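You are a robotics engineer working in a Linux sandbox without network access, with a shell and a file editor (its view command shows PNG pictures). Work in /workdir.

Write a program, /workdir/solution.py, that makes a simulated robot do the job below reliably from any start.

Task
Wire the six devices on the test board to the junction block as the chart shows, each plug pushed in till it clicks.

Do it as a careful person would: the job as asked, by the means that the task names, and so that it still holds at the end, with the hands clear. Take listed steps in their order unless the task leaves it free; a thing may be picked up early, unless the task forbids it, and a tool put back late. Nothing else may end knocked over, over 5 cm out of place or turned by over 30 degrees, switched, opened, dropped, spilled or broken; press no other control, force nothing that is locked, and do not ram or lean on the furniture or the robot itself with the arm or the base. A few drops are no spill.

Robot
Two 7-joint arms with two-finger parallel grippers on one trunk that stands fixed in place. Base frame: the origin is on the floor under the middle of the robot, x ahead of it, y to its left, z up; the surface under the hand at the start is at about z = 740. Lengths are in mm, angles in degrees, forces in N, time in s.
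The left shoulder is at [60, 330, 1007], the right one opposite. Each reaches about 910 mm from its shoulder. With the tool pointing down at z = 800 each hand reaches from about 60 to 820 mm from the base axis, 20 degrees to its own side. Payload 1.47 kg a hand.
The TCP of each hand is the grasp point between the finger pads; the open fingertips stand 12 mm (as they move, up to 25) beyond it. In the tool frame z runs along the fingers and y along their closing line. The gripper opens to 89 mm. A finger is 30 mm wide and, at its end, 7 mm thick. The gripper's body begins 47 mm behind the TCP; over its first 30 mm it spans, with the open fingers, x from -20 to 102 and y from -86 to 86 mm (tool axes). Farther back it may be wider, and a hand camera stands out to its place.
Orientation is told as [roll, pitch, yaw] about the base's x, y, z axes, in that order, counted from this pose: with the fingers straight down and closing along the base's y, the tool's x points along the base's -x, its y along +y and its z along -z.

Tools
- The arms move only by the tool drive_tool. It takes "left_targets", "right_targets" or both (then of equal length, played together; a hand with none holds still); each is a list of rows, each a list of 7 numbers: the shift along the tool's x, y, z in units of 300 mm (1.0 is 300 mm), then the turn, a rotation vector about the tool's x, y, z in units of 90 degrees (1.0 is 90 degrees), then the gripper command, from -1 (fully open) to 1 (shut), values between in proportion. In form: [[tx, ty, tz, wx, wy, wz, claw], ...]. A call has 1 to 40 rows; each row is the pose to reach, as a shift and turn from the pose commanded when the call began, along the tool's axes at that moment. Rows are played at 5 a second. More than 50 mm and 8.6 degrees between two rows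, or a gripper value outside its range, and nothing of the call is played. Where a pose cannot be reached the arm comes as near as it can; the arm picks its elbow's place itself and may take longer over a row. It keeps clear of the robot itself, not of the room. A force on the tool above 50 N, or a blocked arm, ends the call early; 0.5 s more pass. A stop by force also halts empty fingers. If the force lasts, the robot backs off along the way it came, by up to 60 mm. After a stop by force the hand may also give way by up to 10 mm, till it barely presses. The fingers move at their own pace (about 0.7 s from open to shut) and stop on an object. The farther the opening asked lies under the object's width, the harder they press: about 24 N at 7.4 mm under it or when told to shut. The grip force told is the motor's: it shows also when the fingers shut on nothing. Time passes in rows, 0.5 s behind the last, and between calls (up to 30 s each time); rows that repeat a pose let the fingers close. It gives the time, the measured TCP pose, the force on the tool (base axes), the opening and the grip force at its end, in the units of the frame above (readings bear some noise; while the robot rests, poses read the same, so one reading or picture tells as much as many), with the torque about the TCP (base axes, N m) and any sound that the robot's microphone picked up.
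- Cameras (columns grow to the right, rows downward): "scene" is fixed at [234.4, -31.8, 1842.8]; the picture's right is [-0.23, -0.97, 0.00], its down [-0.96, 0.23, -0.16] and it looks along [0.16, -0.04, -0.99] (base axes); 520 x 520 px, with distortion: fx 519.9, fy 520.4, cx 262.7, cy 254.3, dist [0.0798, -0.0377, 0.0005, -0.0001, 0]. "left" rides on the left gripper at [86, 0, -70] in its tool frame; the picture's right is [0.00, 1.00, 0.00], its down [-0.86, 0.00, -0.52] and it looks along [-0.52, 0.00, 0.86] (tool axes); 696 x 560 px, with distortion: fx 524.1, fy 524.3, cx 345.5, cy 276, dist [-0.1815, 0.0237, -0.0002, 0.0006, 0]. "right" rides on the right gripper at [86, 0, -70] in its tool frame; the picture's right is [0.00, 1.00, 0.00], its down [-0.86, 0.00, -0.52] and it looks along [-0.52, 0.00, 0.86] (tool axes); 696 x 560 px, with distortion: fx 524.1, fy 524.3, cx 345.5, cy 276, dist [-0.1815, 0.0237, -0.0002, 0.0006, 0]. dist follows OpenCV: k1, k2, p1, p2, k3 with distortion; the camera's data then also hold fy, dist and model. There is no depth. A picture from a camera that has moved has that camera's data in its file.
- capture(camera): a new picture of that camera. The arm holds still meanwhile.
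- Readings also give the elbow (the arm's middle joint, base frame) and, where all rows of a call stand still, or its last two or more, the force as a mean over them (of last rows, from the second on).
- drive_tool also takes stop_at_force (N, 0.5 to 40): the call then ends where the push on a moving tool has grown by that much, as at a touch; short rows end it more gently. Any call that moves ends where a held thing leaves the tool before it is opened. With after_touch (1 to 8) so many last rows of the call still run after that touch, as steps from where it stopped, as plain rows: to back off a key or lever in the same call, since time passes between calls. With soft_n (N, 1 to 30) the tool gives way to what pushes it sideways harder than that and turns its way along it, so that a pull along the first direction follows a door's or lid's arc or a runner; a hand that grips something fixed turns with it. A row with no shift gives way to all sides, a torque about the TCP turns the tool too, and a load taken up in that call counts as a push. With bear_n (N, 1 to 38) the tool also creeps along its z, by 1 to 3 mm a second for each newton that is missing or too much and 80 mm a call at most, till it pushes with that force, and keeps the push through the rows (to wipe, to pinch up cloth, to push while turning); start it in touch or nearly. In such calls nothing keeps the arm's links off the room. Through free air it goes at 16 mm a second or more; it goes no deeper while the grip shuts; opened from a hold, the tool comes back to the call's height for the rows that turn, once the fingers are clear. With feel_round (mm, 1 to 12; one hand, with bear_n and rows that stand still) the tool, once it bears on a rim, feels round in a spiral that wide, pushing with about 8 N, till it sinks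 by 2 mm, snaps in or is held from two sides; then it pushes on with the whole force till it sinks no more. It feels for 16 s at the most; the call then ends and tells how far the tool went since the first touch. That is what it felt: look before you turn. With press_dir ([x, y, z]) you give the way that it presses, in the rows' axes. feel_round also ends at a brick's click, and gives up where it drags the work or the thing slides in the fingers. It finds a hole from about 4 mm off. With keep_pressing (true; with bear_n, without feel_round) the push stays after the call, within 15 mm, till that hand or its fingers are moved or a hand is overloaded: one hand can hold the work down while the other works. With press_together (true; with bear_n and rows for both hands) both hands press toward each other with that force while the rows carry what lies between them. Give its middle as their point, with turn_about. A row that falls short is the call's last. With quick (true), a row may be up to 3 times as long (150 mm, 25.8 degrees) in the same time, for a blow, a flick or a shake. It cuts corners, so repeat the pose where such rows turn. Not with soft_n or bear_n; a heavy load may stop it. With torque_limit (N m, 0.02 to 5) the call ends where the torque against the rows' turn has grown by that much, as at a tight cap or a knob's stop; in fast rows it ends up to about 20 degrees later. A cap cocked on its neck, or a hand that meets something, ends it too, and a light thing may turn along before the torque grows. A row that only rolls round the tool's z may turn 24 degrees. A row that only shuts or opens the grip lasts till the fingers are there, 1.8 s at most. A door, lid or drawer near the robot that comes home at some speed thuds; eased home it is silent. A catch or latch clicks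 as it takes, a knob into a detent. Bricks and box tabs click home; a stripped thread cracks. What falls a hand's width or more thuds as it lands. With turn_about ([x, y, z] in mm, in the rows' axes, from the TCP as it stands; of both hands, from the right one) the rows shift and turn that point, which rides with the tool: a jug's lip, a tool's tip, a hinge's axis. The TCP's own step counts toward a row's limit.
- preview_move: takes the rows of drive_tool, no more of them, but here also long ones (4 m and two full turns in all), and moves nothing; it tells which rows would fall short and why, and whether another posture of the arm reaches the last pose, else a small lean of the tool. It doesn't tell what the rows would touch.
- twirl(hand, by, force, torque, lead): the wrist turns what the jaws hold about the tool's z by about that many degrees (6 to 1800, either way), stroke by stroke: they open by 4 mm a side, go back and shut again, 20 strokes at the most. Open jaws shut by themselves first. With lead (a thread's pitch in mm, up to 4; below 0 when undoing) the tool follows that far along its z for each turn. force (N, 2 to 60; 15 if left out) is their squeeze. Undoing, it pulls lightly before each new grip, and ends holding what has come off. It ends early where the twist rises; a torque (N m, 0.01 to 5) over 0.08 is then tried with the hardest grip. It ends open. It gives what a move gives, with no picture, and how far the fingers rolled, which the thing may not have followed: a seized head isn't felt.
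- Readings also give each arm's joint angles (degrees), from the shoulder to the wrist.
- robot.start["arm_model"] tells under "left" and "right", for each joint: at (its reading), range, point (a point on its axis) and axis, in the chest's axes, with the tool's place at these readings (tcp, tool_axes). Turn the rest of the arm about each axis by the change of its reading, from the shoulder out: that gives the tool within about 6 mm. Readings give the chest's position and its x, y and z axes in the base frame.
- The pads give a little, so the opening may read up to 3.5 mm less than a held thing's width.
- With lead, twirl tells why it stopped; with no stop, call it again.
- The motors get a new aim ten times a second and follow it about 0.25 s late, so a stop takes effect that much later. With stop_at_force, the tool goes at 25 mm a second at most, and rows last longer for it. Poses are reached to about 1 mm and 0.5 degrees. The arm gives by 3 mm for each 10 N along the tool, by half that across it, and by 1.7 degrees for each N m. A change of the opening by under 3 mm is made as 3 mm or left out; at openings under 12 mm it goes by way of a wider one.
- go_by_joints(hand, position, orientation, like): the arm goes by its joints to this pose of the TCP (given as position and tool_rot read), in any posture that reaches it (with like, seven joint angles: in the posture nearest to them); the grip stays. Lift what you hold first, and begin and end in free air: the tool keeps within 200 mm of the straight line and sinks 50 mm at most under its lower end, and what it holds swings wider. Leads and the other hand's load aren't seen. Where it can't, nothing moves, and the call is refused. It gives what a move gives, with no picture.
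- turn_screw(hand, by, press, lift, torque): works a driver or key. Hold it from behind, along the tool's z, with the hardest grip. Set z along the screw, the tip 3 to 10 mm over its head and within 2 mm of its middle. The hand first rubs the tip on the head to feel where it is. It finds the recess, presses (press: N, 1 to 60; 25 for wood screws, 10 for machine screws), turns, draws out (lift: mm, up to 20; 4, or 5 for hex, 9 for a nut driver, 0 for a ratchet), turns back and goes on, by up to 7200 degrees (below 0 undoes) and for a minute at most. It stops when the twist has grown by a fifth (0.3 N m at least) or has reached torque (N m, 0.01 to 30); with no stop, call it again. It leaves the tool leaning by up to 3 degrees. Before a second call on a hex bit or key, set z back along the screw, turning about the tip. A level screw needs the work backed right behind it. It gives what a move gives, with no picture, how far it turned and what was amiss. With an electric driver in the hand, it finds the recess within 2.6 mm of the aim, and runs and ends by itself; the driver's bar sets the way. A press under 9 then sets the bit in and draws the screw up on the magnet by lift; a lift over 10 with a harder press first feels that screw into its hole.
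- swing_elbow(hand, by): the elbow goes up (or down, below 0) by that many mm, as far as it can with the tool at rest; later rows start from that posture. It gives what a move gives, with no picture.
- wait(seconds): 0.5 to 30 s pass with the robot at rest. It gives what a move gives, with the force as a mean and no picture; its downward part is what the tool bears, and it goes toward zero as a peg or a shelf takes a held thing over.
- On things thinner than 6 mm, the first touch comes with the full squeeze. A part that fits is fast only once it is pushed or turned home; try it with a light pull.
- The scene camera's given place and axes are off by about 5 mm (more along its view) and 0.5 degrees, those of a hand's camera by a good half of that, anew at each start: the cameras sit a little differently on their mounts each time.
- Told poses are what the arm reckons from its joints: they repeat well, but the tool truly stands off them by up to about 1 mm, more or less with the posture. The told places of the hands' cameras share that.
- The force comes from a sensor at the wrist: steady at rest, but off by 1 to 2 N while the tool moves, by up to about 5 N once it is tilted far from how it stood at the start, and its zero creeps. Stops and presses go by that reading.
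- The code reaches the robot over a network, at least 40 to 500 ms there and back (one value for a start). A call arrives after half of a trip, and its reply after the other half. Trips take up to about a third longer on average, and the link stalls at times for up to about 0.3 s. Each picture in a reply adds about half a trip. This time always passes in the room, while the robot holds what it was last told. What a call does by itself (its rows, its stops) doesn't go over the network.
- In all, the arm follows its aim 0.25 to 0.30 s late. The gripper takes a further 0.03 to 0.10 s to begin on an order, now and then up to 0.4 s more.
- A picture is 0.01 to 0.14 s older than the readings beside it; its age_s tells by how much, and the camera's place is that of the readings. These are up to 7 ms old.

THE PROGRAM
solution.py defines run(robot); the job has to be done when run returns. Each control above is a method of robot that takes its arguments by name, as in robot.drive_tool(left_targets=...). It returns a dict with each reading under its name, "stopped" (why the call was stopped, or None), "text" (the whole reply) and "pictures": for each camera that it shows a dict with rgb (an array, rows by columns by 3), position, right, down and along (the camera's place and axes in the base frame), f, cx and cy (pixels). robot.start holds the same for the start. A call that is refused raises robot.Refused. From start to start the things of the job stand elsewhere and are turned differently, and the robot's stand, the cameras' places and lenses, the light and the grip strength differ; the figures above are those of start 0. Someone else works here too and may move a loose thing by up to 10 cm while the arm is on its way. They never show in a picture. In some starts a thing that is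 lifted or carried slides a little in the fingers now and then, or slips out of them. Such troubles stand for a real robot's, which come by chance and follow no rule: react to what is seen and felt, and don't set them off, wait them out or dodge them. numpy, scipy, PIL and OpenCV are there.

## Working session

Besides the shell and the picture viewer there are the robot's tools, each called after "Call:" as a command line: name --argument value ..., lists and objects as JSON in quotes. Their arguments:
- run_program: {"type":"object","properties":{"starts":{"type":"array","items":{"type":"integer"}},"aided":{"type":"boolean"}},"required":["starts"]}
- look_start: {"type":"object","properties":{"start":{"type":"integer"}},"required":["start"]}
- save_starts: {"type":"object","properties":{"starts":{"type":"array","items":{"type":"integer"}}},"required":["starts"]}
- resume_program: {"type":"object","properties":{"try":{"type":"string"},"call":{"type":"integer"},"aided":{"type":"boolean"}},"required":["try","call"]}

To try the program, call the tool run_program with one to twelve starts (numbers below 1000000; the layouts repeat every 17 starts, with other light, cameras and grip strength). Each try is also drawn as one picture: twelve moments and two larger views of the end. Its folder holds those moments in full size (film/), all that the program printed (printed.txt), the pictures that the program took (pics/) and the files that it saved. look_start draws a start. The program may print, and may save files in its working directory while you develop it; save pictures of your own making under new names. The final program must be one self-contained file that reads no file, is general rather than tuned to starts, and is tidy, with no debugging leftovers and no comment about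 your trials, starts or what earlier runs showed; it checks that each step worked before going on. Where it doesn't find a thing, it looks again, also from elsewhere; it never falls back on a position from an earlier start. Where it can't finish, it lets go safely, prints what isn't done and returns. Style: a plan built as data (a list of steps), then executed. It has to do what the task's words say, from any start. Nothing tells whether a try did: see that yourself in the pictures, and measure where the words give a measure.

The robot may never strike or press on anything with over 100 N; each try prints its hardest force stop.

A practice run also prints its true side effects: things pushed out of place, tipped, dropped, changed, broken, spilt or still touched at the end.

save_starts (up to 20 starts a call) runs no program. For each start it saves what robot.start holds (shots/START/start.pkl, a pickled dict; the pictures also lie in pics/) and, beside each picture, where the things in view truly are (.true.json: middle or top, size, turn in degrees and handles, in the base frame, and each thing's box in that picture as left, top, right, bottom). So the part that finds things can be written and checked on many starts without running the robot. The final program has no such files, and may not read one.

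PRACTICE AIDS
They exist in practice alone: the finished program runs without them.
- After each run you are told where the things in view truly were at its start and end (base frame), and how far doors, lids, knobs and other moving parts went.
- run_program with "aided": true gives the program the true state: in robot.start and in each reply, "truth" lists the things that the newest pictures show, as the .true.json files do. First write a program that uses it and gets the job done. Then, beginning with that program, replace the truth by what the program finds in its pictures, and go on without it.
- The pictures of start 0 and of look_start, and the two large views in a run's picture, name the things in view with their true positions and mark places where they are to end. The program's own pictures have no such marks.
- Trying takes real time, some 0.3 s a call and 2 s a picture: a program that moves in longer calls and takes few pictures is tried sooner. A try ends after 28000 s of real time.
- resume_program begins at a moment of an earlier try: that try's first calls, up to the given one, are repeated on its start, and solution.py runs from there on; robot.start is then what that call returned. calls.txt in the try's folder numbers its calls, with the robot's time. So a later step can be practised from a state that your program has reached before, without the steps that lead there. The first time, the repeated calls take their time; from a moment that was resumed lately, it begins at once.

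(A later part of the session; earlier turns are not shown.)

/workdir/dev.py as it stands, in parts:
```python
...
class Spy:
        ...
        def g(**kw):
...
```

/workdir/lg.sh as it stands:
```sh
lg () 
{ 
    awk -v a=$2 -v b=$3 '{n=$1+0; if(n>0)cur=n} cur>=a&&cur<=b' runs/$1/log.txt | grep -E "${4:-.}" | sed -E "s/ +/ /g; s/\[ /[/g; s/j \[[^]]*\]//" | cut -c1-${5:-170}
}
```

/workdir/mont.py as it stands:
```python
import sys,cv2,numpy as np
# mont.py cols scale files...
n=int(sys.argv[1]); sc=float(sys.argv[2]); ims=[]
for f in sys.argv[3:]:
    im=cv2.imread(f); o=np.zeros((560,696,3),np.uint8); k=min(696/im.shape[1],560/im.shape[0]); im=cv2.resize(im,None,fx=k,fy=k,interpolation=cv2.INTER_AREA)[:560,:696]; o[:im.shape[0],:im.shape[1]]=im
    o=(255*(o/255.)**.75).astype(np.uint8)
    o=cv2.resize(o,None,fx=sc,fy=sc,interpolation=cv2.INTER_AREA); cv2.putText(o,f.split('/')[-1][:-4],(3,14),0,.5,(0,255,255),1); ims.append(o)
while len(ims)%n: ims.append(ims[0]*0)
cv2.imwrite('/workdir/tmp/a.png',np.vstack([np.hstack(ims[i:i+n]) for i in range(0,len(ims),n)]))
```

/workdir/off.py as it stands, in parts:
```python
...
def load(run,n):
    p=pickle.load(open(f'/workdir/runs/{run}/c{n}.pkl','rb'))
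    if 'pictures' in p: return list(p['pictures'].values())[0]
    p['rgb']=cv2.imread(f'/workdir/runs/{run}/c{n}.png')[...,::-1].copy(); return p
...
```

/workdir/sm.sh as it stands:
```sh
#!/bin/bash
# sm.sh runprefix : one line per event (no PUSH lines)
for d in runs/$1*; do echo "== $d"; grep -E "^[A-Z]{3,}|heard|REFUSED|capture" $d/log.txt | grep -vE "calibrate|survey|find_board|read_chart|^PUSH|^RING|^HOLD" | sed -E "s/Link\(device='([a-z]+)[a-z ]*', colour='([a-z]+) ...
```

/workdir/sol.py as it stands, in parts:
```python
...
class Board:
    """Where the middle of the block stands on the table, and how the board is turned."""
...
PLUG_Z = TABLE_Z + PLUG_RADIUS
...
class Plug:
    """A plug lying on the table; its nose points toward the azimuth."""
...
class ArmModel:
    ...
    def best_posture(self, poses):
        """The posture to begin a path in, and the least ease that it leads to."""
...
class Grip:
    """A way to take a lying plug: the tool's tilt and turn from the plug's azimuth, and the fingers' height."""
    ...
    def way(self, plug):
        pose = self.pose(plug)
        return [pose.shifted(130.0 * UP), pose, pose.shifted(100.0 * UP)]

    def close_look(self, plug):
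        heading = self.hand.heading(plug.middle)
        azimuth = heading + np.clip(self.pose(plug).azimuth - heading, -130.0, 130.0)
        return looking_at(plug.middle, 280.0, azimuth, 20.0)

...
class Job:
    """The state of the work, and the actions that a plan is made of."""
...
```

```bash
cd /workdir; ls runs | tail -30; cat t14.py; cat off.py; cat t9.py; ./sm.sh 015_start0 | cut -c1-1500; ./sm.sh 015_start2 | cut -c1-1500
```

```text
011_start1
011_start10
011_start2
011_start3
011_start7
012_start1
012_start10
012_start14
012_start2
012_start4
012_start7
013_start0
013_start1
013_start10
013_start2
013_start3
013_start7
014_start10
015_start0
015_start1
015_start10
015_start2
015_start3
015_start7
016_start1
016_start10
016_start3
016_start4
016_start5
016_start7
# draw survey maps: t14.py runs...
from off import *; import sol; from sol import *
import sys,time
sol.log=print
def draw(t):
    im=np.where(t.bare[...,None],np.uint8([60,90,140]),np.uint8([230,230,230])).astype(np.uint8)
    im=np.ascontiguousarray(im)
    for p in t.plugs:
        a,b=[((q-t.points[0,0])[:2]/t.STEP)[::-1].round().astype(int) for q in(p.middle,p.middle+25*level(p.azimuth))]
        cv2.line(im,tuple(map(int,a)),tuple(map(int,b)),(255,0,0) if p.colour=='grey' else (255,160,0),2)
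    return im[::-1,::-1][70:290]
if __name__=='__main__':
  ims=[]
  for run in sys.argv[1:]:
    m,b=calib(run); t=TableMap(b); k=0
    for c in caps(run):
        p=pickle.load(open(f'runs/{run}/c{c}.pkl','rb'))
        if p['who'].startswith('survey') and k<4: t.update(view(run,c)); k+=1
    ims.append(draw(t))
  save(cv2.resize(np.vstack(ims),None,fx=1.6,fy=1.6,interpolation=cv2.INTER_NEAREST))
import pickle,cv2,numpy as np,glob
np.set_printoptions(suppress=True,precision=2,linewidth=200)
def load(run,n):
    p=pickle.load(open(f'/workdir/runs/{run}/c{n}.pkl','rb'))
    if 'pictures' in p: return list(p['pictures'].values())[0]
    p['rgb']=cv2.imread(f'/workdir/runs/{run}/c{n}.png')[...,::-1].copy(); return p
def caps(run): return sorted(int(f.split('/c')[-1][:-4]) for f in glob.glob(f'/workdir/runs/{run}/c*.pkl'))
def gam(im,g=.7): return (255*(np.clip(im,0,255)/255.)**g).astype(np.uint8)
def save(im,f='/workdir/tmp/a.png'): cv2.imwrite(f,np.ascontiguousarray(im[...,::-1]) if im.ndim==3 else im)
def calib(run):
    import sol,os
    f=f'/workdir/runs/{run}/calib.pk'
    if os.path.exists(f):
        m,o,y=pickle.load(open(f,'rb')); return m,sol.Board(o,y)
    ps=[load(run,c) for c in caps(run)[:14]]
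    b=sol.find_board([sol.View([p for p in ps if p['who'].startswith('find_board')][-1])]); m={'scene':np.zeros(6)}
    for cam in('right','left'):
        m[cam],b=sol.fit_mount([p for p in ps if p['who'].startswith('calibrate') and p['cam']==cam],b)
    pickle.dump((m,b.origin,b.yaw),open(f,'wb')); return m,b
def view(run,c):
    import sol
    p=load(run,c); return sol.View(p,calib(run)[0][p['cam']],p['reading'].get(p['cam']+'_width',89))
# offline planner test
from off import *; import sol; from sol import *
import sys,time
sol.log=print
class R:
    class Refused(Exception): pass
for run in sys.argv[1:]:
    n=int(run.split('start')[1])%17; R.start=pickle.load(open(f'shots/{n}/start.pkl','rb'))
    job=Job(R); m,b=calib(run); job.board=b; job.table=TableMap(b)
    for h in job.hands: h.board=b
    k=0
    for c in caps(run):
        p=pickle.load(open(f'runs/{run}/c{c}.pkl','rb'))
        if p['who'].startswith('survey') and k<4: job.table.update(view(run,c)); k+=1
    print(run,[round(job.table.crowding(p),2) for p in job.table.plugs],[job.table.lead_of(p)[1] for p in job.table.plugs])
    links=[Link('emergency stop','yellow','port 2'),Link('light barrier','grey','port 4'),Link('tag scanner','grey','port 1'),Link('gate switch','yellow','port 3'),Link('vacuum switch','grey','port 6'),Link('signal lamp','grey','port 5')]
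    for l in links:
        t=time.time(); pl,lay=job.choose_beginning(l); print('   ',round(time.time()-t,1),job.strain(l,pl,lay))
== runs/015_start0
CHOOSE signal-5 right [ 384 -376 ] port 5 [ 383 -355 ] -140 -43 12;c38;ok;c49;#56 R snap;c62;TAILS [(([35, 27, 0]), -17, 1)];c65;FOUND [-0 -1 0] -2 crowd 0 hits True;SHIFT [ 418 -329 ] -159 [ 378 -349 ] -159 0 180;c78;ok;c86;#96 R snap;100 swing<swing_to go_by_joints REFUSED it found no way there; nothing moved
CHOOSE emergency-2 left [431 334 ] port 2 [347 -1 ] 156 -14 9;c114;ok;c126;#134 L snap;c140;TAILS [(([ 99, -31, 0]), 15, 1)];c143;FOUND [ 0 -0 0] 0 crowd 0 hits True;SHIFT [446 -32 ] 171 [376 -22 ] 171 0 0;c156;ok;c164;c173;#179 L snap
CHOOSE vacuum-6 right [456 -89 ] vacuum switch [ 374 -519 ] -140 -29 8;c195;ok;c206;c218;c228;c240;#247 R snap;c253;TAILS [(([48, 26, 0]), -14, 2)];c255;TAILS [(([48, 25, 0]), -13, 2)];TROUBLE it is not certain which plug is the lead's second one
AGAIN vacuum-6 port 6 [ 372 -376 ] -144;#270 R pop;c277;#284 R snap;c290;TAILS [(([58, -2, 0]), -9, 4), (([74, 5, 0]), 163, 4)];c292;TAILS [(([58, -2, 0]), -9, 3), (([74, 5, 0]), 163, 3)];TROUBLE it is not certain which plug is the lead's second one
AGAIN vacuum-6 vacuum switch [ 374 -519 ] -140;#307 R pop;c315;#322 R snap;c328;TAILS [(([ 44, -10, 0]), -13, 2)];c330;TAILS [(([ 44, -11, 0]), -13, 2)];TROUBLE it is not certain which plug is the lead's second one
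AGAIN vacuum-6 port 6 [ 372 -376 ] -144;#345 R pop;c352;#360 R snap;c366;TAILS [(([55, -2, 0]), -10, 4), (([74, 6, 0]), 161, 4)];c368;TAILS [(([55, -2, 0]), -10, 4), (([74, 5, 0]), 162, 4)];TROUBLE it is not certain which plug is the lead's second one
AGAIN vacuum-6 vacuum switch [ 411 -554 ] -128;#383 R pop;c391;#397 R snap;c403;TAILS [(([ 28, -35, 0]), -15, 2)];c405;TAILS [(([ 29, -36, 0]), -15, 2)];TROUBLE it is not certain which plug is the lead's second one
CHOOSE light-4 right [ 444 -408 ] port 4 [ 383 -321 ] -140 -31 6;c418;ok;c429;#439 R snap;444 swing<swing_to go_by_joints REFUSED it found no way there; nothing moved;446 swing<swing_to go_by_joints REFUSED it found no way there; nothing moved;TROUBLE the left hand did not arrive (out of reach);448 swing<swing_to go_by_joints REFUSED it found no way there; nothing moved;450 swing<swing_to go_by_joints REFUSED it found no way there; nothing moved;TROUBLE the left hand did not arrive (out of reach)
AGAIN light-4 port 4 [372 -25 ] 144;#467 L pop;c474;c495;c514;c523;#533 L snap;c539;TAILS [(([ 73, -55, 0]), 11, 2)];c541;TAILS [(([ 73, -56, 0]), 10, 2)];TROUBLE it is not certain which plug is the lead's second one
AGAIN light-4 port 4 [432 32 ] 124;#556 L pop;c563;#570 L snap;c576;TAILS [(([ 34, -56, 0]), 14, 1)];c579;FOUND [ 0 -0 0] 0 crowd 0 hits True;SHIFT [467 -24 ] 138 [437 -14 ] 108 0 0;c593;c595;TROUBLE the grey plug is not where it was;c597;TAILS [(([ 19, -67, 0]), 27, 1)];c600;FOUND [ 0 -0 0] 1 crowd 0 hits True;SHIFT [452 -35 ] 152 [382 -35 ] 152 0 0;c613;FOUND [ 18 -14 0] 11 ;c621;#630 L snap
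CHOOSE gate-3 left [414 257 ] port 3 [383 21 ] 140 -51 4;c647;ok;c659;#665 L snap;c671;TAILS [(([ 91, -56, 0]), 29, 1)];c674;FOUND [-0 0 0] 2 crowd 0 hits True;SHIFT [473 -34 ] 171 [383 -34 ] 171 0 0;c687;FOUND [21 -7 0] 1 crowd 0 hits True;SHIFT [404 -41 ] 172 [384 -41 ] 172 0 180;c700;ok;c709;#718 R snap
CHOOSE tag-1 right [311 -72 ] port 1 [ 383 -219 ] -140 11 2;c736;FOUND [ 1 -0 0] 0 crowd 01 hits False;SHIFT [312 -72 ] 155 [342 -72 ] 155 0 180;TROUBLE the fingers did not come down on the table
CHOOSE tag-1 left [322 -79 ] port 1 [383 89 ] 140 3 4;c752;c754;FOUND [-24 -11 0] 28 crowd 06 hits False;SHIFT [298 -90 ] -3 [358 -90 ] -3 0 180;TROUBLE the fingers did not come down on the table
CHOOSE tag-1 right [ 445 -536 ] port 1 [ 383 -219 ] -140 15 3;c770;FOUND [-0 -0 0] 0 crowd 0 hits True;SHIFT [ 444 -536 ] -151 [ 444 -536 ] -181 0 180;c783;FOUND [ 2 -0 0] 26 crowd 0 hits True;SHIFT [ 446 -537 ] -155 [ 446 -537 ] -185 0 0;c796;FOUND [2 0 0] 28 crowd 0 hits True;SHIFT [ 447 -536 ] -157 [ 437 -576 ] -157 0 0;c809;FOUND [4 2 0] 12 crowd 0 hits True;SHIFT [ 441 -575 ] -145 [ 441 -595 ] -145 0 180;TROUBLE the grey plug does not lie free
CHOOSE tag-1 right [ 442 -591 ] port 1 [ 383 -219 ] -140 -29 2;c833;ok;c844;c865;c886;TROUBLE the plug has moved in the fingers
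CHOOSE tag-1 left [367 -78 ] port 1 [383 89 ] 140 8 2;c905;c907;FOUND [5 3 0] -4 crowd 06 hits False;SHIFT [372 -75 ] -154 [362 -15 ] -154 0 180;c920;c922;TROUBLE the grey plug is not where it was;c924;EMPTY set();c927;EMPTY set()
AGAIN vacuum-6 port 6 [ 383 -389 ] -140;#942 R pop;c949;#960 R snap;#963 R pop;c966;TAILS [(([47, 73, 0]), -39, 1)];c969;FOUND [-0 -0 0] 1 crowd 02 hits True;SHIFT [ 429 -317 ] -179 [ 379 -317 ] -179 0 0;c983;FOUND [3 5 0] -9 crowd 01 hits False;c991;c1002;c1014;c1024;TROUBLE the plug did not click into the vacuum switch;c1043;TAILS [(([-5, 33, 0]), -60, 2)];c1045;TAILS [(([-5, 33, 0]), -60, 2)];TROUBLE it is not certain which plug is the lead's second one
AGAIN vacuum-6 vacuum switch [ 374 -519 ] -140;TROUBLE the fingers did not close on a plug
AGAIN vacuum-6 vacuum switch [ 374 -519 ] -140;TROUBLE the fingers did not close on a plug
AGAIN vacuum-6 vacuum switch [ 374 -519 ] -140;TROUBLE the fingers did not close on a plug
CHOOSE tag-1 left [304 -90 ] port 1 [383 89 ] 140 24 3;c1108;FOUND [ 0 -0 0] -2 crowd 07 hits False;SHIFT [304 -90 ] 152 [344 -90 ] 152 0 180;TROUBLE the fingers did not come down on the table
CHOOSE tag-1 right [ 379 -355 ] port 1 [ 419 -254 ] -128 19 3;c1124;c1126;TROUBLE the grey plug is not where it was
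CHOOSE tag-1 right [304 -90 ] port 1 [ 419 -254 ] -128 56 3;c1139;c1141;TROUBLE the grey plug is not where it was
CHOOSE tag-1 right [ 378 -355 ] port 1 [ 419 -254 ] -128 57 3;c1154;FOUND [-1 -0 0] 0 crowd 01 hits False;c1165;c1177;c1189;c1198;TROUBLE the plug did not click into the port 1
CHOOSE tag-1 left [386 -50 ] port 1 [383 89 ] 140 -17 4;c1236;FOUND [ 0 -0 0] 0 crowd 09 hits False;SHIFT [386 -50 ] 166 [386 -50 ] 166 0 180;TROUBLE the fingers did not come down on the table;c1242;EMPTY set();c1245;EMPTY {'port 6'};c1247;
== runs/015_start2
CHOOSE signal-5 right [ 380 -356 ] port 5 [ 348 -297 ] -156 -11 12;c38;ok;c49;#54 R snap;c60;TAILS [(([71, 72, 0]), -41, 3)];c63;FOUND [-0 -0 0] -1 crowd 0 hits True;SHIFT [ 418 -225 ] 163 [ 378 -305 ] 163 0 180;c76;FOUND [-2 2 0] 25 ;c85;#94 R snap
CHOOSE emergency-2 right [465 154 ] port 2 [ 420 -286 ] -128 -30 10;c111;ok;c122;#128 R snap;133 swing<swing_to go_by_joints REFUSED it found no way there; nothing moved;135 swing<swing_to go_by_joints REFUSED it found no way there; nothing moved;TROUBLE the left hand did not arrive (out of reach);137 swing<swing_to go_by_joints REFUSED it found no way there; nothing moved;139 swing<swing_to go_by_joints REFUSED it found no way there; nothing moved;c141;TAILS [(([46, 17, 0]), -5, 1)];142 swing<swing_to go_by_joints REFUSED it found no way there; nothing moved;144 swing<swing_to go_by_joints REFUSED it found no way there; nothing moved;TROUBLE the left hand did not arrive (out of reach)
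AGAIN emergency-2 port 2 [375 42 ] 144;#161 L pop;c168;#177 L snap;c183;TAILS [(([ 17, -72, 0]), 6, 2)];c185;TAILS [(([ 17, -72, 0]), 6, 4), (([ 30, -77, 0]), -159, 4)];TROUBLE it is not certain which plug is the lead's second one
AGAIN emergency-2 port 2 [375 42 ] 144;#200 L pop;c207;#216 L snap;c222;TAILS [(([ 55, -51, 0]), 5, 2)];c224;TAILS [(([ 56, -51, 0]), 4, 2)];TROUBLE it is not certain which plug is the lead's second one
AGAIN emergency-2 port 2 [350 -1 ] 156;#239 L pop;c246;#255 L snap;c261;TAILS [];c263;TAILS [];TROUBLE it is not certain which plug is the lead's second one
CHOOSE vacuum-6 right [ 465 -384 ] vacuum switch [ 376 -518 ] -140 -50 8;c275;ok;c286;#294 R snap;c300;TAILS [(([41, 23, 0]), -36, 1)];c303;FOUND [-0 -0 0] -1 crowd 0 hits True;SHIFT [ 416 -494 ] -177 [ 386 -494 ] -177 0 180;c316;FOUND [29 4 0] -2 crowd 0 hits True;SHIFT [ 415 -490 ] -179 [ 385 -490 ] -179 0 180;c329;FOUND [10 2 0] 1 ;c337;#345 R snap
CHOOSE light-4 right [360 -87 ] port 4 [ 384 -320 ] -140 -51 6;c362;ok;c373;#379 R snap;384 swing<swing_to go_by_joints REFUSED it found no way there; nothing moved;386 swing<swing_to go_by_joints REFUSED it found no way there; nothing moved;TROUBLE the left hand did not arrive (out of reach);388 swing<swing_to go_by_joints REFUSED it found no way there; nothing moved;390 swing<swing_to go_by_joints REFUSED it found no way there; nothing moved;TROUBLE the left hand did not arrive (out of reach)
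AGAIN light-4 port 4 [435 32 ] 124;#407 L pop;c414;#423 L snap;c429;TAILS [(([ 32, -55, 0]), 16, 2)];c431;TAILS [(([ 33, -55, 0]), 15, 2)];TROUBLE it is not certain which plug is the lead's second one
AGAIN light-4 port 4 [357 -53 ] 152;#446 L pop;c453;#461 L snap;c467;TAILS [(([ 56, -31, 0]), 0, 2)];c469;TAILS [(([ 57, -31, 0]), -2, 3)];c472;FOUND [0 0 0] 4 crowd 09 hits True;SHIFT [414 -84 ] 155 [384 25 ] 155 0 180;TROUBLE the fingers did not come down on the table;c478;TAILS [(([ 54, -37, 0]), 11, 3)];c481;FOUND [-0 1 0] 2 crowd 07 hits True;SHIFT [411 -90 ] 165 [381 19 ] 165 0 180;c494;FOUND [3 1 0] -12 ;c502;#511 L snap
CHOOSE gate-3 left [391 322 ] port 3 [421 56 ] 128 -45 5;c528;ok;c540;#549 L snap;c555;TAILS [(([ 46, -19, 0]), 12, 1)];c558;FOUND [ 1 -1 0] 2 crowd 0 hits True;SHIFT [468 36 ] 142 [438 36 ] 112 0 0;c571;FOUND [-3 -1 0] 17 crowd 0 hits True;SHIFT [435 35 ] 129 [415 35 ] 129 0 180;c584;ok;c592;#598 R snap
CHOOSE tag-1 right [462 -57 ] port 1 [ 384 -218 ] -140 24 2;c616;FOUND [-1 2 0] 0 crowd 04 hits False;SHIFT [461 -55 ] 63 [431 34 ] 93 0 180;TROUBLE the fingers did not come down on the table
CHOOSE tag-1 right [462 -57 ] port 1 [ 384 -218 ] -140 53 2;c633;FOUND [-1 2 0] 0 crowd 04 hits False;SHIFT [461 -55 ] 63 [431 34 ] 93 0 180;TROUBLE the fingers did not come down on the table
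CHOOSE tag-1 right [462 -57 ] port 1 [ 384 -218 ] -140 85 2;c650;FOUND [-1 2 0] 1 crowd 04 hits False;SHIFT [460 -55 ] 63 [430 34 ] 93 0 180;TROUBLE the fingers did not come down on the table
CHOOSE tag-1 right [461 -56 ] port 1 [ 384 -218 ] -140 113 2;c667;FOUND [-2 2 0] 0 crowd 05 hits False;SHIFT [460 -55 ] 63 [430 35 ] 93 0 180;TROUBLE the fingers did not come down on the table
CHOOSE tag-1 left [441 -57 ] port 1 [385 89 ] 140 27 3;c683;FOUND [-1 1 0] 0 crowd 02 hits False;SHIFT [439 -56 ] 53 [439 33 ] 53 0 180;TROUBLE the fingers did not come down on the table;c689;EMPTY set();c692;EMPTY set()
AGAIN emergency-2 port 2 [385 55 ] 140;#706 L pop;c713;#720 L snap;c726;TAILS [(([ 35, -63, 0]), 6, 3)];c729;FOUND [-0 1 0] 1 crowd 0 hits True;SHIFT [420 -6 ] 147 [390 -6 ] 147 0 180;c742;ok;c750;#759 L snap
CHOOSE tag-1 left [443 -56 ] port 1 [385 89 ] 140 12 2;c776;FOUND [ 0 -1 0] -1 crowd 03 hits False;SHIFT [443 -57 ] 54 [443 -57 ] 54 0 180;TROUBLE the fingers did not come down on the table
CHOOSE tag-1 right [462 -55 ] port 1 [ 384 -218 ] -140 24 2;c792;FOUND [ 0 -1 0] 0 crowd 06 hits False;SHIFT [462 -56 ] 60 [442 -56 ] 90 0 180;TROUBLE the fingers did not come down on the table
CHOOSE tag-1 right [463 -58 ] port 1 [ 384 -218 ] -140 40 2;c809;FOUND [-1 1 0] 0 crowd 07 hits False;SHIFT [462 -56 ] 60 [442 -56 ] 90 0 180;TROUBLE the fingers did not come down on the table
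CHOOSE tag-1 left [444 -58 ] port 1 [385 89 ] 140 50 2;c825;FOUND [-1 2 0] 0 crowd 04 hits False;SHIFT [443 -57 ] 54 [443 -57 ] 54 0 180;TROUBLE the fingers did not come down on the table
CHOOSE tag-1 left [443 -55 ] port 1 [385 89 ] 140 72 2;c842;FOUND [ 0 -2 0] -1 crowd 04 hits False;SHIFT [443 -57 ] 54 [443 -57 ] 54 0 180;TROUBLE the fingers did not come down on the table;c848;EMPTY set();c851;EMPTY set();c853;
```

```bash
cd /workdir; python3 - <<'E'
import pickle,json,glob,numpy as np
for n in range(17):
    T=json.load(open(glob.glob(f'shots/{n}/pics/*scene.true.json')[0]))
    T=T if isinstance(T,list) else T.get('things',T)
    P=[t for t in T if 'plug' in t['name']]
    C=np.array([t['centre'] for t in P]); D=np.linalg.norm(C[:,None]-C[None],axis=-1)+np.eye(len(C))*1e3
    print(n,len(P),np.sort(D.min(1)).round().astype(int), 'z',C[:,2].max())
print(T[0]); print([t['name'] for t in T])
E
```

```text
0 10 [24 24 33 33 42 42 42 42 43 43] z 747.0
1 10 [41 41 41 41 42 42 42 42 42 42] z 747.0
2 10 [39 39 42 42 42 42 42 42 42 42] z 747.0
3 10 [41 41 42 42 42 42 42 42 42 42] z 748.0
4 10 [24 24 42 42 42 42 42 42 43 43] z 748.0
5 10 [42 42 42 42 42 42 42 42 43 43] z 748.0
6 10 [26 26 41 41 41 41 42 42 42 42] z 747.0
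7 10 [41 41 41 41 41 41 42 42 42 42] z 747.0
8 10 [41 41 41 41 42 42 42 42 42 42] z 747.0
9 10 [23 23 41 41 42 42 42 42 43 43] z 748.0
10 10 [41 41 41 41 42 42 43 43 43 43] z 747.0
11 10 [ 32  32  42  42  42  42  42  42 109 109] z 747.0
12 10 [42 42 42 42 42 42 42 42 43 43] z 747.0
13 10 [42 42 42 42 42 42 42 42 42 42] z 748.0
14 10 [38 38 41 41 41 41 42 42 42 42] z 748.0
15 10 [42 42 42 42 42 42 43 43 43 43] z 748.0
16 10 [41 41 41 41 42 42 42 42 42 42] z 748.0
{'name': 'yellow lead', 'centre': [399.0, 135.0, 743.0], 'corners': [[325.0, 138.0, 742.0], [381.0, 78.0, 742.0], [482.0, 117.0, 742.0], [376.0, 222.0, 747.0]], 'top_z': 747.0, 'box': [162, 262, 242, 347]}
['yellow lead', 'yellow plug', 'yellow plug', 'grey lead', 'grey plug', 'grey plug', 'grey lead', 'grey plug', 'grey plug', 'yellow lead', 'yellow plug', 'yellow plug', 'grey lead', 'grey plug', 'grey plug', 'grey lead']
```

```bash
cd /workdir; python3 t14.py 015_start0 015_start2 015_start1; python3 - <<'E'
import cv2
a=cv2.imread('tmp/a.png'); cv2.imwrite('tmp/b.png',a)
E
python3 mont.py 2 0.8 runs/015_start0/c736.png runs/015_start2/c616.png runs/015_start0/c1247.png runs/015_start2/c853.png
```

```text
(no output)
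```

View /workdir/tmp/b.png

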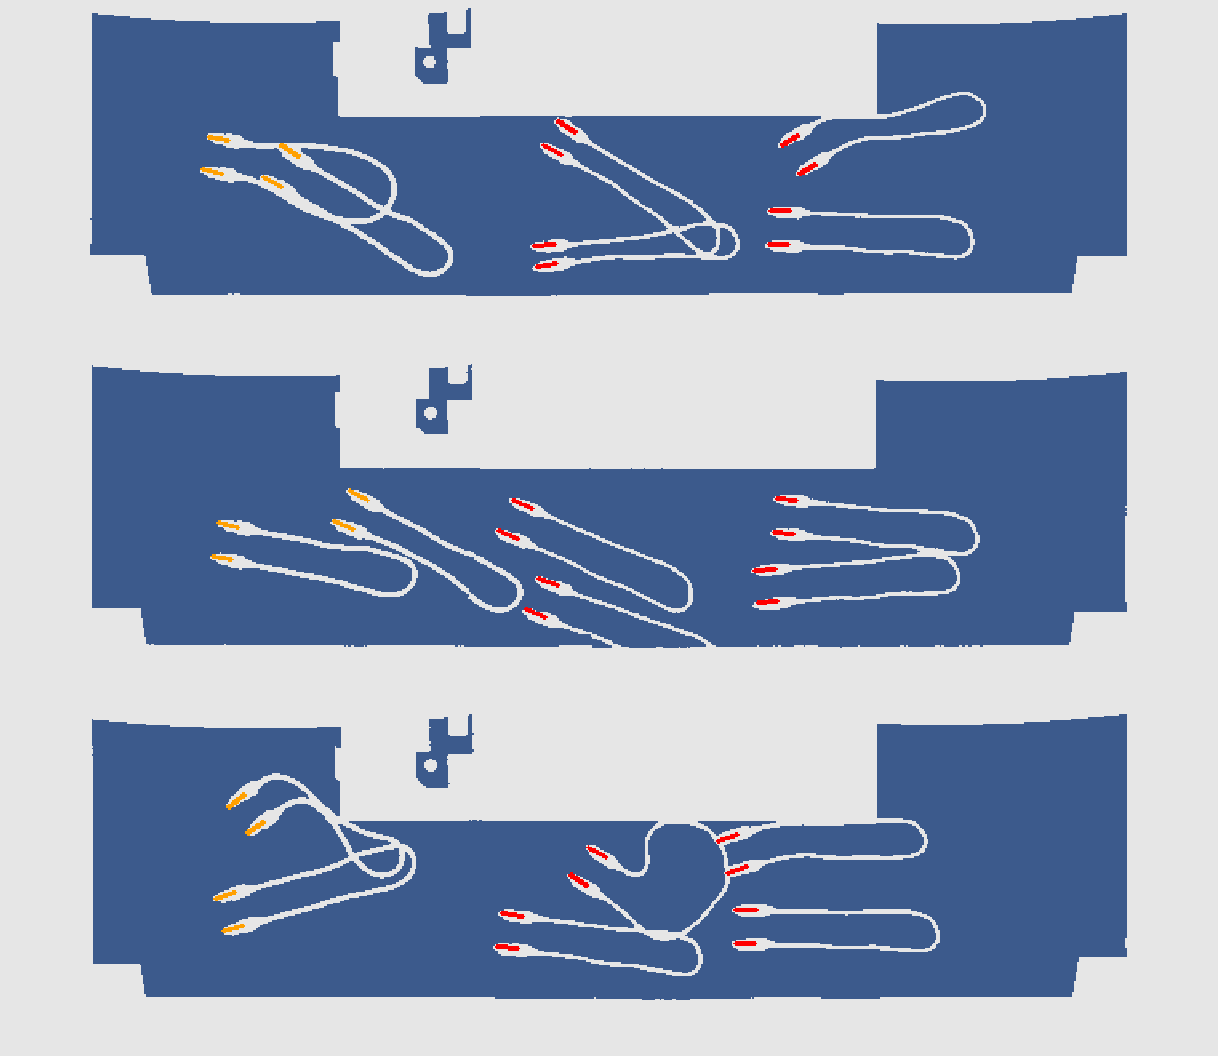

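View /workdir/tmp/a.png

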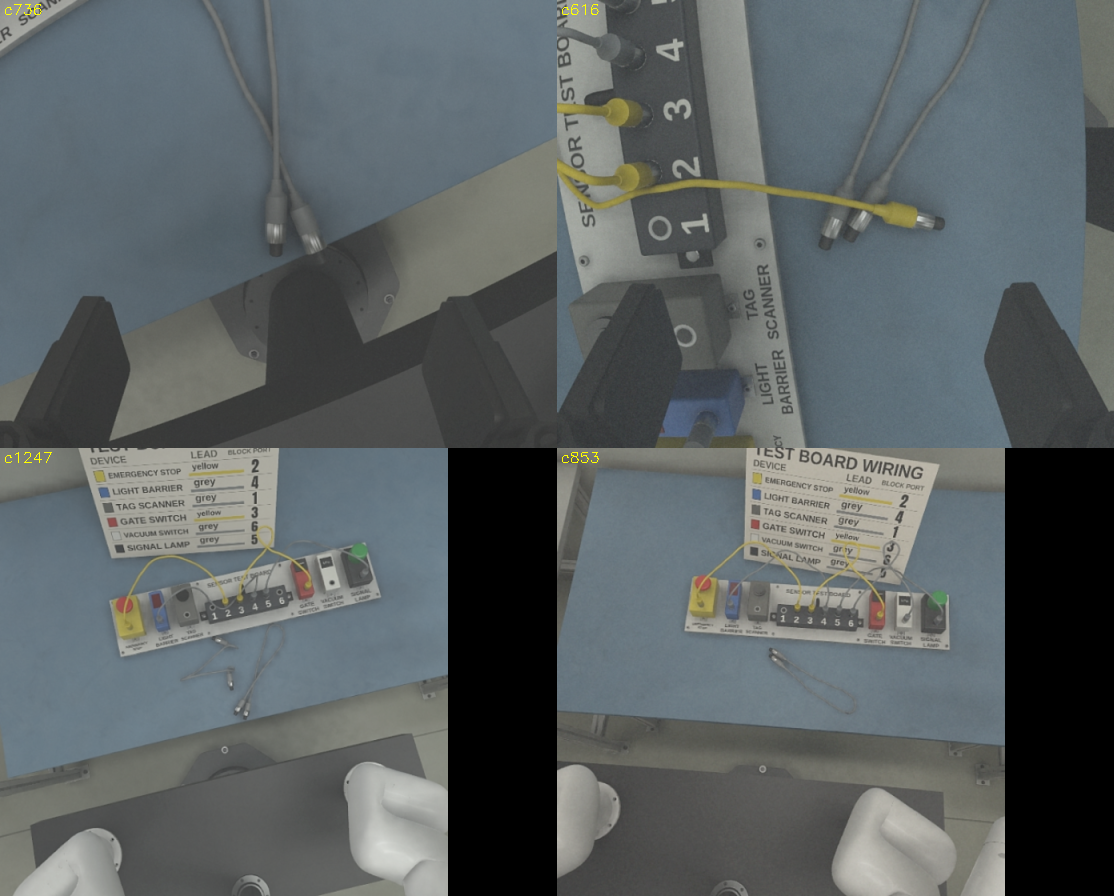

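```bash
cd /workdir; for v in d340 f340 d300 f300; do echo $v; grep -h "^LAY $v" runs/016*/log.txt | sed -E 's/LAY [a-z0-9]+ //; s/ring (True|False)//; s/, 74[0-9]\.0\)/)/g' | tr '\n' ';'; echo; done; . ./lg.sh; grep -n "PUSH" runs/015_start7/log.txt | tail -14; tail -5 runs/015_start7/log.txt | cut -c1-250; cat pu.py
```

```text
d340
r 1 136  [(262, -1, 22)];l 1 156  [(323, 5, 32, 723.0)];r 1 140  [(239, -5, 18)];l -1 152  [];r 1 136  [(218, -7, 19)];l 1 140  [(103, -49, -70)];r 1 124  [(231, -5, 22)];l -1 140  [(169, -4, 10)];r 1 128  [(239, 15, 39)];l 1 132  [(222, -8, 18)];r 1 140  [(254, -5, 15)];l -1 128  [(243, -6, 16)];
f340
r 1 136  [(248, -6, 16)];l 1 156  [(324, 4, 30, 726.0)];r 1 140  [(238, -8, 15)];l -1 152  [];r 1 136  [(218, -10, 16)];l 1 140  [(103, -49, -70)];r 1 124  [(261, -6, 18)];l -1 140  [(190, -12, 3)];r 1 128  [(254, 3, 28)];l 1 132  [(211, -2, 24)];r 1 140  [(239, -7, 16)];l -1 128  [(233, -8, 13)];
d300
r 1 136  [(217, -7, 26)];l 1 156  [(322, 7, 33, 721.0)];r 1 140  [(210, -9, 18)];l -1 152  [];r 1 136  [];l 1 140  [(103, -49, -70)];r 1 124  [(254, -4, 21)];l -1 140  [(182, -6, 9)];r 1 128  [(245, -3, 24)];l 1 132  [(216, -9, 18)];r 1 140  [(252, -2, 19)];l -1 128  [(233, -6, 17)];
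f300
r 1 136  [(247, -6, 16)];l 1 156  [(328, 1, 26, 729.0)];r 1 140  [(217, -10, 17)];l -1 152  [];r 1 136  [(222, -8, 17)];l 1 140  [(247, -3, 18), (103, -49, -70)];r 1 124  [(257, -5, 19)];l -1 140  [(170, -5, 9)];r 1 128  [(241, -8, 22)];l 1 132  [(215, -10, 17)];r 1 140  [(343, 11, 45, 727.0)];
246:PUSH 19.0 0.0 [-1.7  0.2 -7.8] [ 3.9  0.4 13.1]
304:PUSH 7.0 0.0 [-0.2 -0.5 -1.7] [ 1.2 -2.1 10.2]
306:PUSH 12.0 0.0 [-0.3 -0.5 -1.8] [ 1.7 -1.8 12. ]
308:PUSH 16.0 0.0 [-0.2 -0.5 -1.9] [ 0.6 -2.9 18. ]
320:PUSH 7.0 0.0 [-0.   0.1 -2. ] [-3.1 -2.4 11.5]
322:PUSH 12.0 0.0 [ 0.  0. -2.] [-0.9 -0.6 10.4]
324:PUSH 16.0 0.0 [ 1.4  0.2 -3.4] [-1.9 -1.5 17. ]
326:PUSH 19.0 0.0 [ 0.2 -0.1 -4.5] [-1.2 -0.3 17.3]
328:PUSH 20.5 0.0 [-0.2  0.1 -6.5] [-2.2 -0.4 18.1]
330:PUSH 20.5 1.5 [-0.7 -0.  -9.5] [-2.4 -0.  15.6]
332:PUSH 20.5 -1.5 [ -1.8   0.1 -12.4] [-3.7 -1.1 18.8]
334:PUSH 21.0 3.0 [ -0.9   0.2 -13.8] [-1.1 -0.4  2.3]
336:PUSH 21.0 -3.0 [  0.9   0.5 -13.6] [-2.  -0.6  3.7]
338:PUSH 24.0 0.0 [  2.9   0.7 -13.5] [-2.8 -1.1  5.1]
PUSH 21.0 -3.0 [  0.9   0.5 -13.6] [-2.  -0.6  3.7]
269 press<push_home R t457/999 [ 538.5 -352.3  800.5] [ -1  86 148] F [-3.3  3.1  4.7] w 3.6 j [ 138  -50 -130  151 -155  109  151] ['stops so far: 3, the hardest at 70 N', 'stopped in row 2 (right hand): the force on the tool passed its limit at 70 
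PUSH 24.0 0.0 [  2.9   0.7 -13.5] [-2.8 -1.1  5.1]
270 press<push_home drive_tool REFUSED row 1 steps farther than a row can; nothing moved
271 run<run capture scene
# push summary: pu.py runprefix [all]
import sys,glob,re
for d in sorted(glob.glob('runs/'+sys.argv[1]+'*')):
    print('==',d); cur=None; out=[]
    for l in open(d+'/log.txt'):
        if ' capture ' in l: c=l.split()[0]; 
        if l.startswith('HOLD'): cur=dict(c=c,hold=re.sub(' +',' ',l[5:-1]),push=[],snap=False); out.append(cur)
        if l.startswith('RING'): cur['ring']=re.sub(' +',' ',l[5:-1])
        if l.startswith('PUSH'): cur['push'].append([float(x) for x in re.findall(r'-?\d+\.?\d*',l)])
        if 'snap' in l and cur: cur['snap']=True
        if 'press<' in l: cur['hand']=l.split()[2]
    for o in out:
        if len(sys.argv)>2 or not o['snap'] or len(o['push'])>6:
            print(o['c'],o.get('hand'),o['hold'],o.get('ring'),'SNAP' if o['snap'] else '-',' | '.join('%.1f %.1f %.1f F%.0f %.0f %.0f'%tuple(p[2:]) for p in (o['push'] if len(o['push'])<4 else [o['push'][0],o['push'][2],o['push'][-1]])),len(o['push']))
    print(len(out),sum(o['snap'] for o in out))
```

```bash
cd /workdir; cat > t20.py <<'E'
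from off import *; import sol; from sol import *
import json
class R:
    class Refused(Exception): pass
R.start=pickle.load(open('shots/0/start.pkl','rb')); job=Job(R); h=job.hands[0]
h.board=Board(np.array([560,0,740.]),0)
for az in (-160,160,90):
    print('az',az)
    for x in (450,400,350,300):
        row=[]
        for y in range(-400,601,100):
            p=Plug(np.array([x,y,PLUG_Z]),az,''); g=Grip(h)
            row.append('%3d/%3d'%(max(-9,h.arm.best_posture(g.way(p))[1]),max(-9,h.arm.best_posture([g.close_look(p)])[1])))
        print(x,' '.join(row))
for n in range(17):
    T=json.load(open(glob.glob(f'shots/{n}/pics/*scene.true.json')[0]))
    T=T if isinstance(T,list) else T.get('things',T)
    print(n,sorted([(t['name'][0],int(t['centre'][1])) for t in T if 'lead' in t['name']],key=lambda a:-a[1]))
E
python3 t20.py
```

```text
az -160
450  -9/ -9  -9/ -9  20/ 20  20/ 20  20/ 20  20/ 20  20/ 20  20/ 20  20/ 20  20/ 20  20/ 20
400  -9/ -9  -9/ 20  20/ 20  20/ 20  20/ 20  20/ 20  20/ 20  20/ 19  20/ 18  20/ 20  20/ 20
350  -9/ -9  20/ 20  20/ 20  20/ 20  20/ 20  20/ 20  20/ 19  20/ 18  20/ 17  20/ 19  20/ 20
300  -9/ -9  20/ 20  20/ 20  20/ 20  20/ 20  20/ 20  20/ 20  20/ 12  20/ 10  20/ 16  20/ 20
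az 160
450  -9/ -9  -9/ 20  -9/ 20  20/ 20  20/ 20  20/ 20  20/ 20  20/ 20  20/ 20  20/ 20  20/ 20
400  -9/ -9  -9/ 20  20/ 20  20/ 20  20/ 20  20/ 20  20/ 20  20/ 20  20/ 20  20/ 20  20/ 20
350  -9/ -9  -9/ 20  20/ 20  20/ 20  20/ 20  20/ 20  20/ 19  20/ 16  20/ 19  20/ 20  20/ 20
300  -9/ -3  -9/ 20  20/ 20  20/ 20  20/ 20  20/ 19  20/ 13  20/  9  20/ 11  20/ 18  20/ 20
az 90
450  -9/ -9  -9/ 20  -9/ 20  20/ 20  20/ 20  20/ 20  20/ 20  20/ 20  20/ 20  20/ 20  20/ 20
400  -9/ -9  -9/ 20  -9/ 20  20/ 20  20/ 20  20/ 20  20/ 20  20/ 20  20/ 20  20/ 20  20/ 20
350  -9/ 20  -9/ 20  20/ 20  20/ 20  20/ 20  20/ 20  20/ 20  20/ 20  20/ 20  20/ 20  20/ 20
300  -9/ 20  -9/ 20  20/ 20  20/ 20  20/ 20  20/ 20  20/ 20  19/ 19  13/ 20  15/ 20  19/ 20
0 [('y', 204), ('y', 134), ('g', -210), ('g', -214), ('g', -508), ('g', -522)]
1 [('y', 339), ('y', 338), ('g', -19), ('g', -81), ('g', -298), ('g', -315)]
2 [('y', 189), ('y', 47), ('g', -166), ('g', -202), ('g', -491), ('g', -515)]
3 [('y', 319), ('y', 178), ('g', 10), ('g', -113), ('g', -301), ('g', -375)]
4 [('y', 373), ('y', 249), ('g', -12), ('g', -58), ('g', -291), ('g', -320)]
5 [('y', 146), ('y', 139), ('g', -128), ('g', -180), ('g', -404), ('g', -420)]
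6 [('y', 237), ('y', 175), ('g', -80), ('g', -135), ('g', -320), ('g', -336)]
7 [('y', 182), ('y', 63), ('g', -189), ('g', -241), ('g', -486), ('g', -527)]
8 [('y', 125), ('y', 23), ('g', -161), ('g', -255), ('g', -456), ('g', -518)]
9 [('y', 290), ('y', 120), ('g', -131), ('g', -150), ('g', -395), ('g', -419)]
10 [('y', 229), ('y', 228), ('g', -142), ('g', -146), ('g', -408), ('g', -458)]
11 [('y', 150), ('y', 148), ('g', -154), ('g', -241), ('g', -462), ('g', -552)]
12 [('y', 357), ('y', 190), ('g', -146), ('g', -148), ('g', -387), ('g', -393)]
13 [('y', 201), ('y', 79), ('g', -105), ('g', -193), ('g', -409), ('g', -483)]
14 [('y', 185), ('y', 98), ('g', -152), ('g', -249), ('g', -491), ('g', -530)]
15 [('y', 214), ('y', 179), ('g', -18), ('g', -59), ('g', -345), ('g', -364)]
16 [('y', 247), ('y', 135), ('g', -78), ('g', -160), ('g', -346), ('g', -376)]
```

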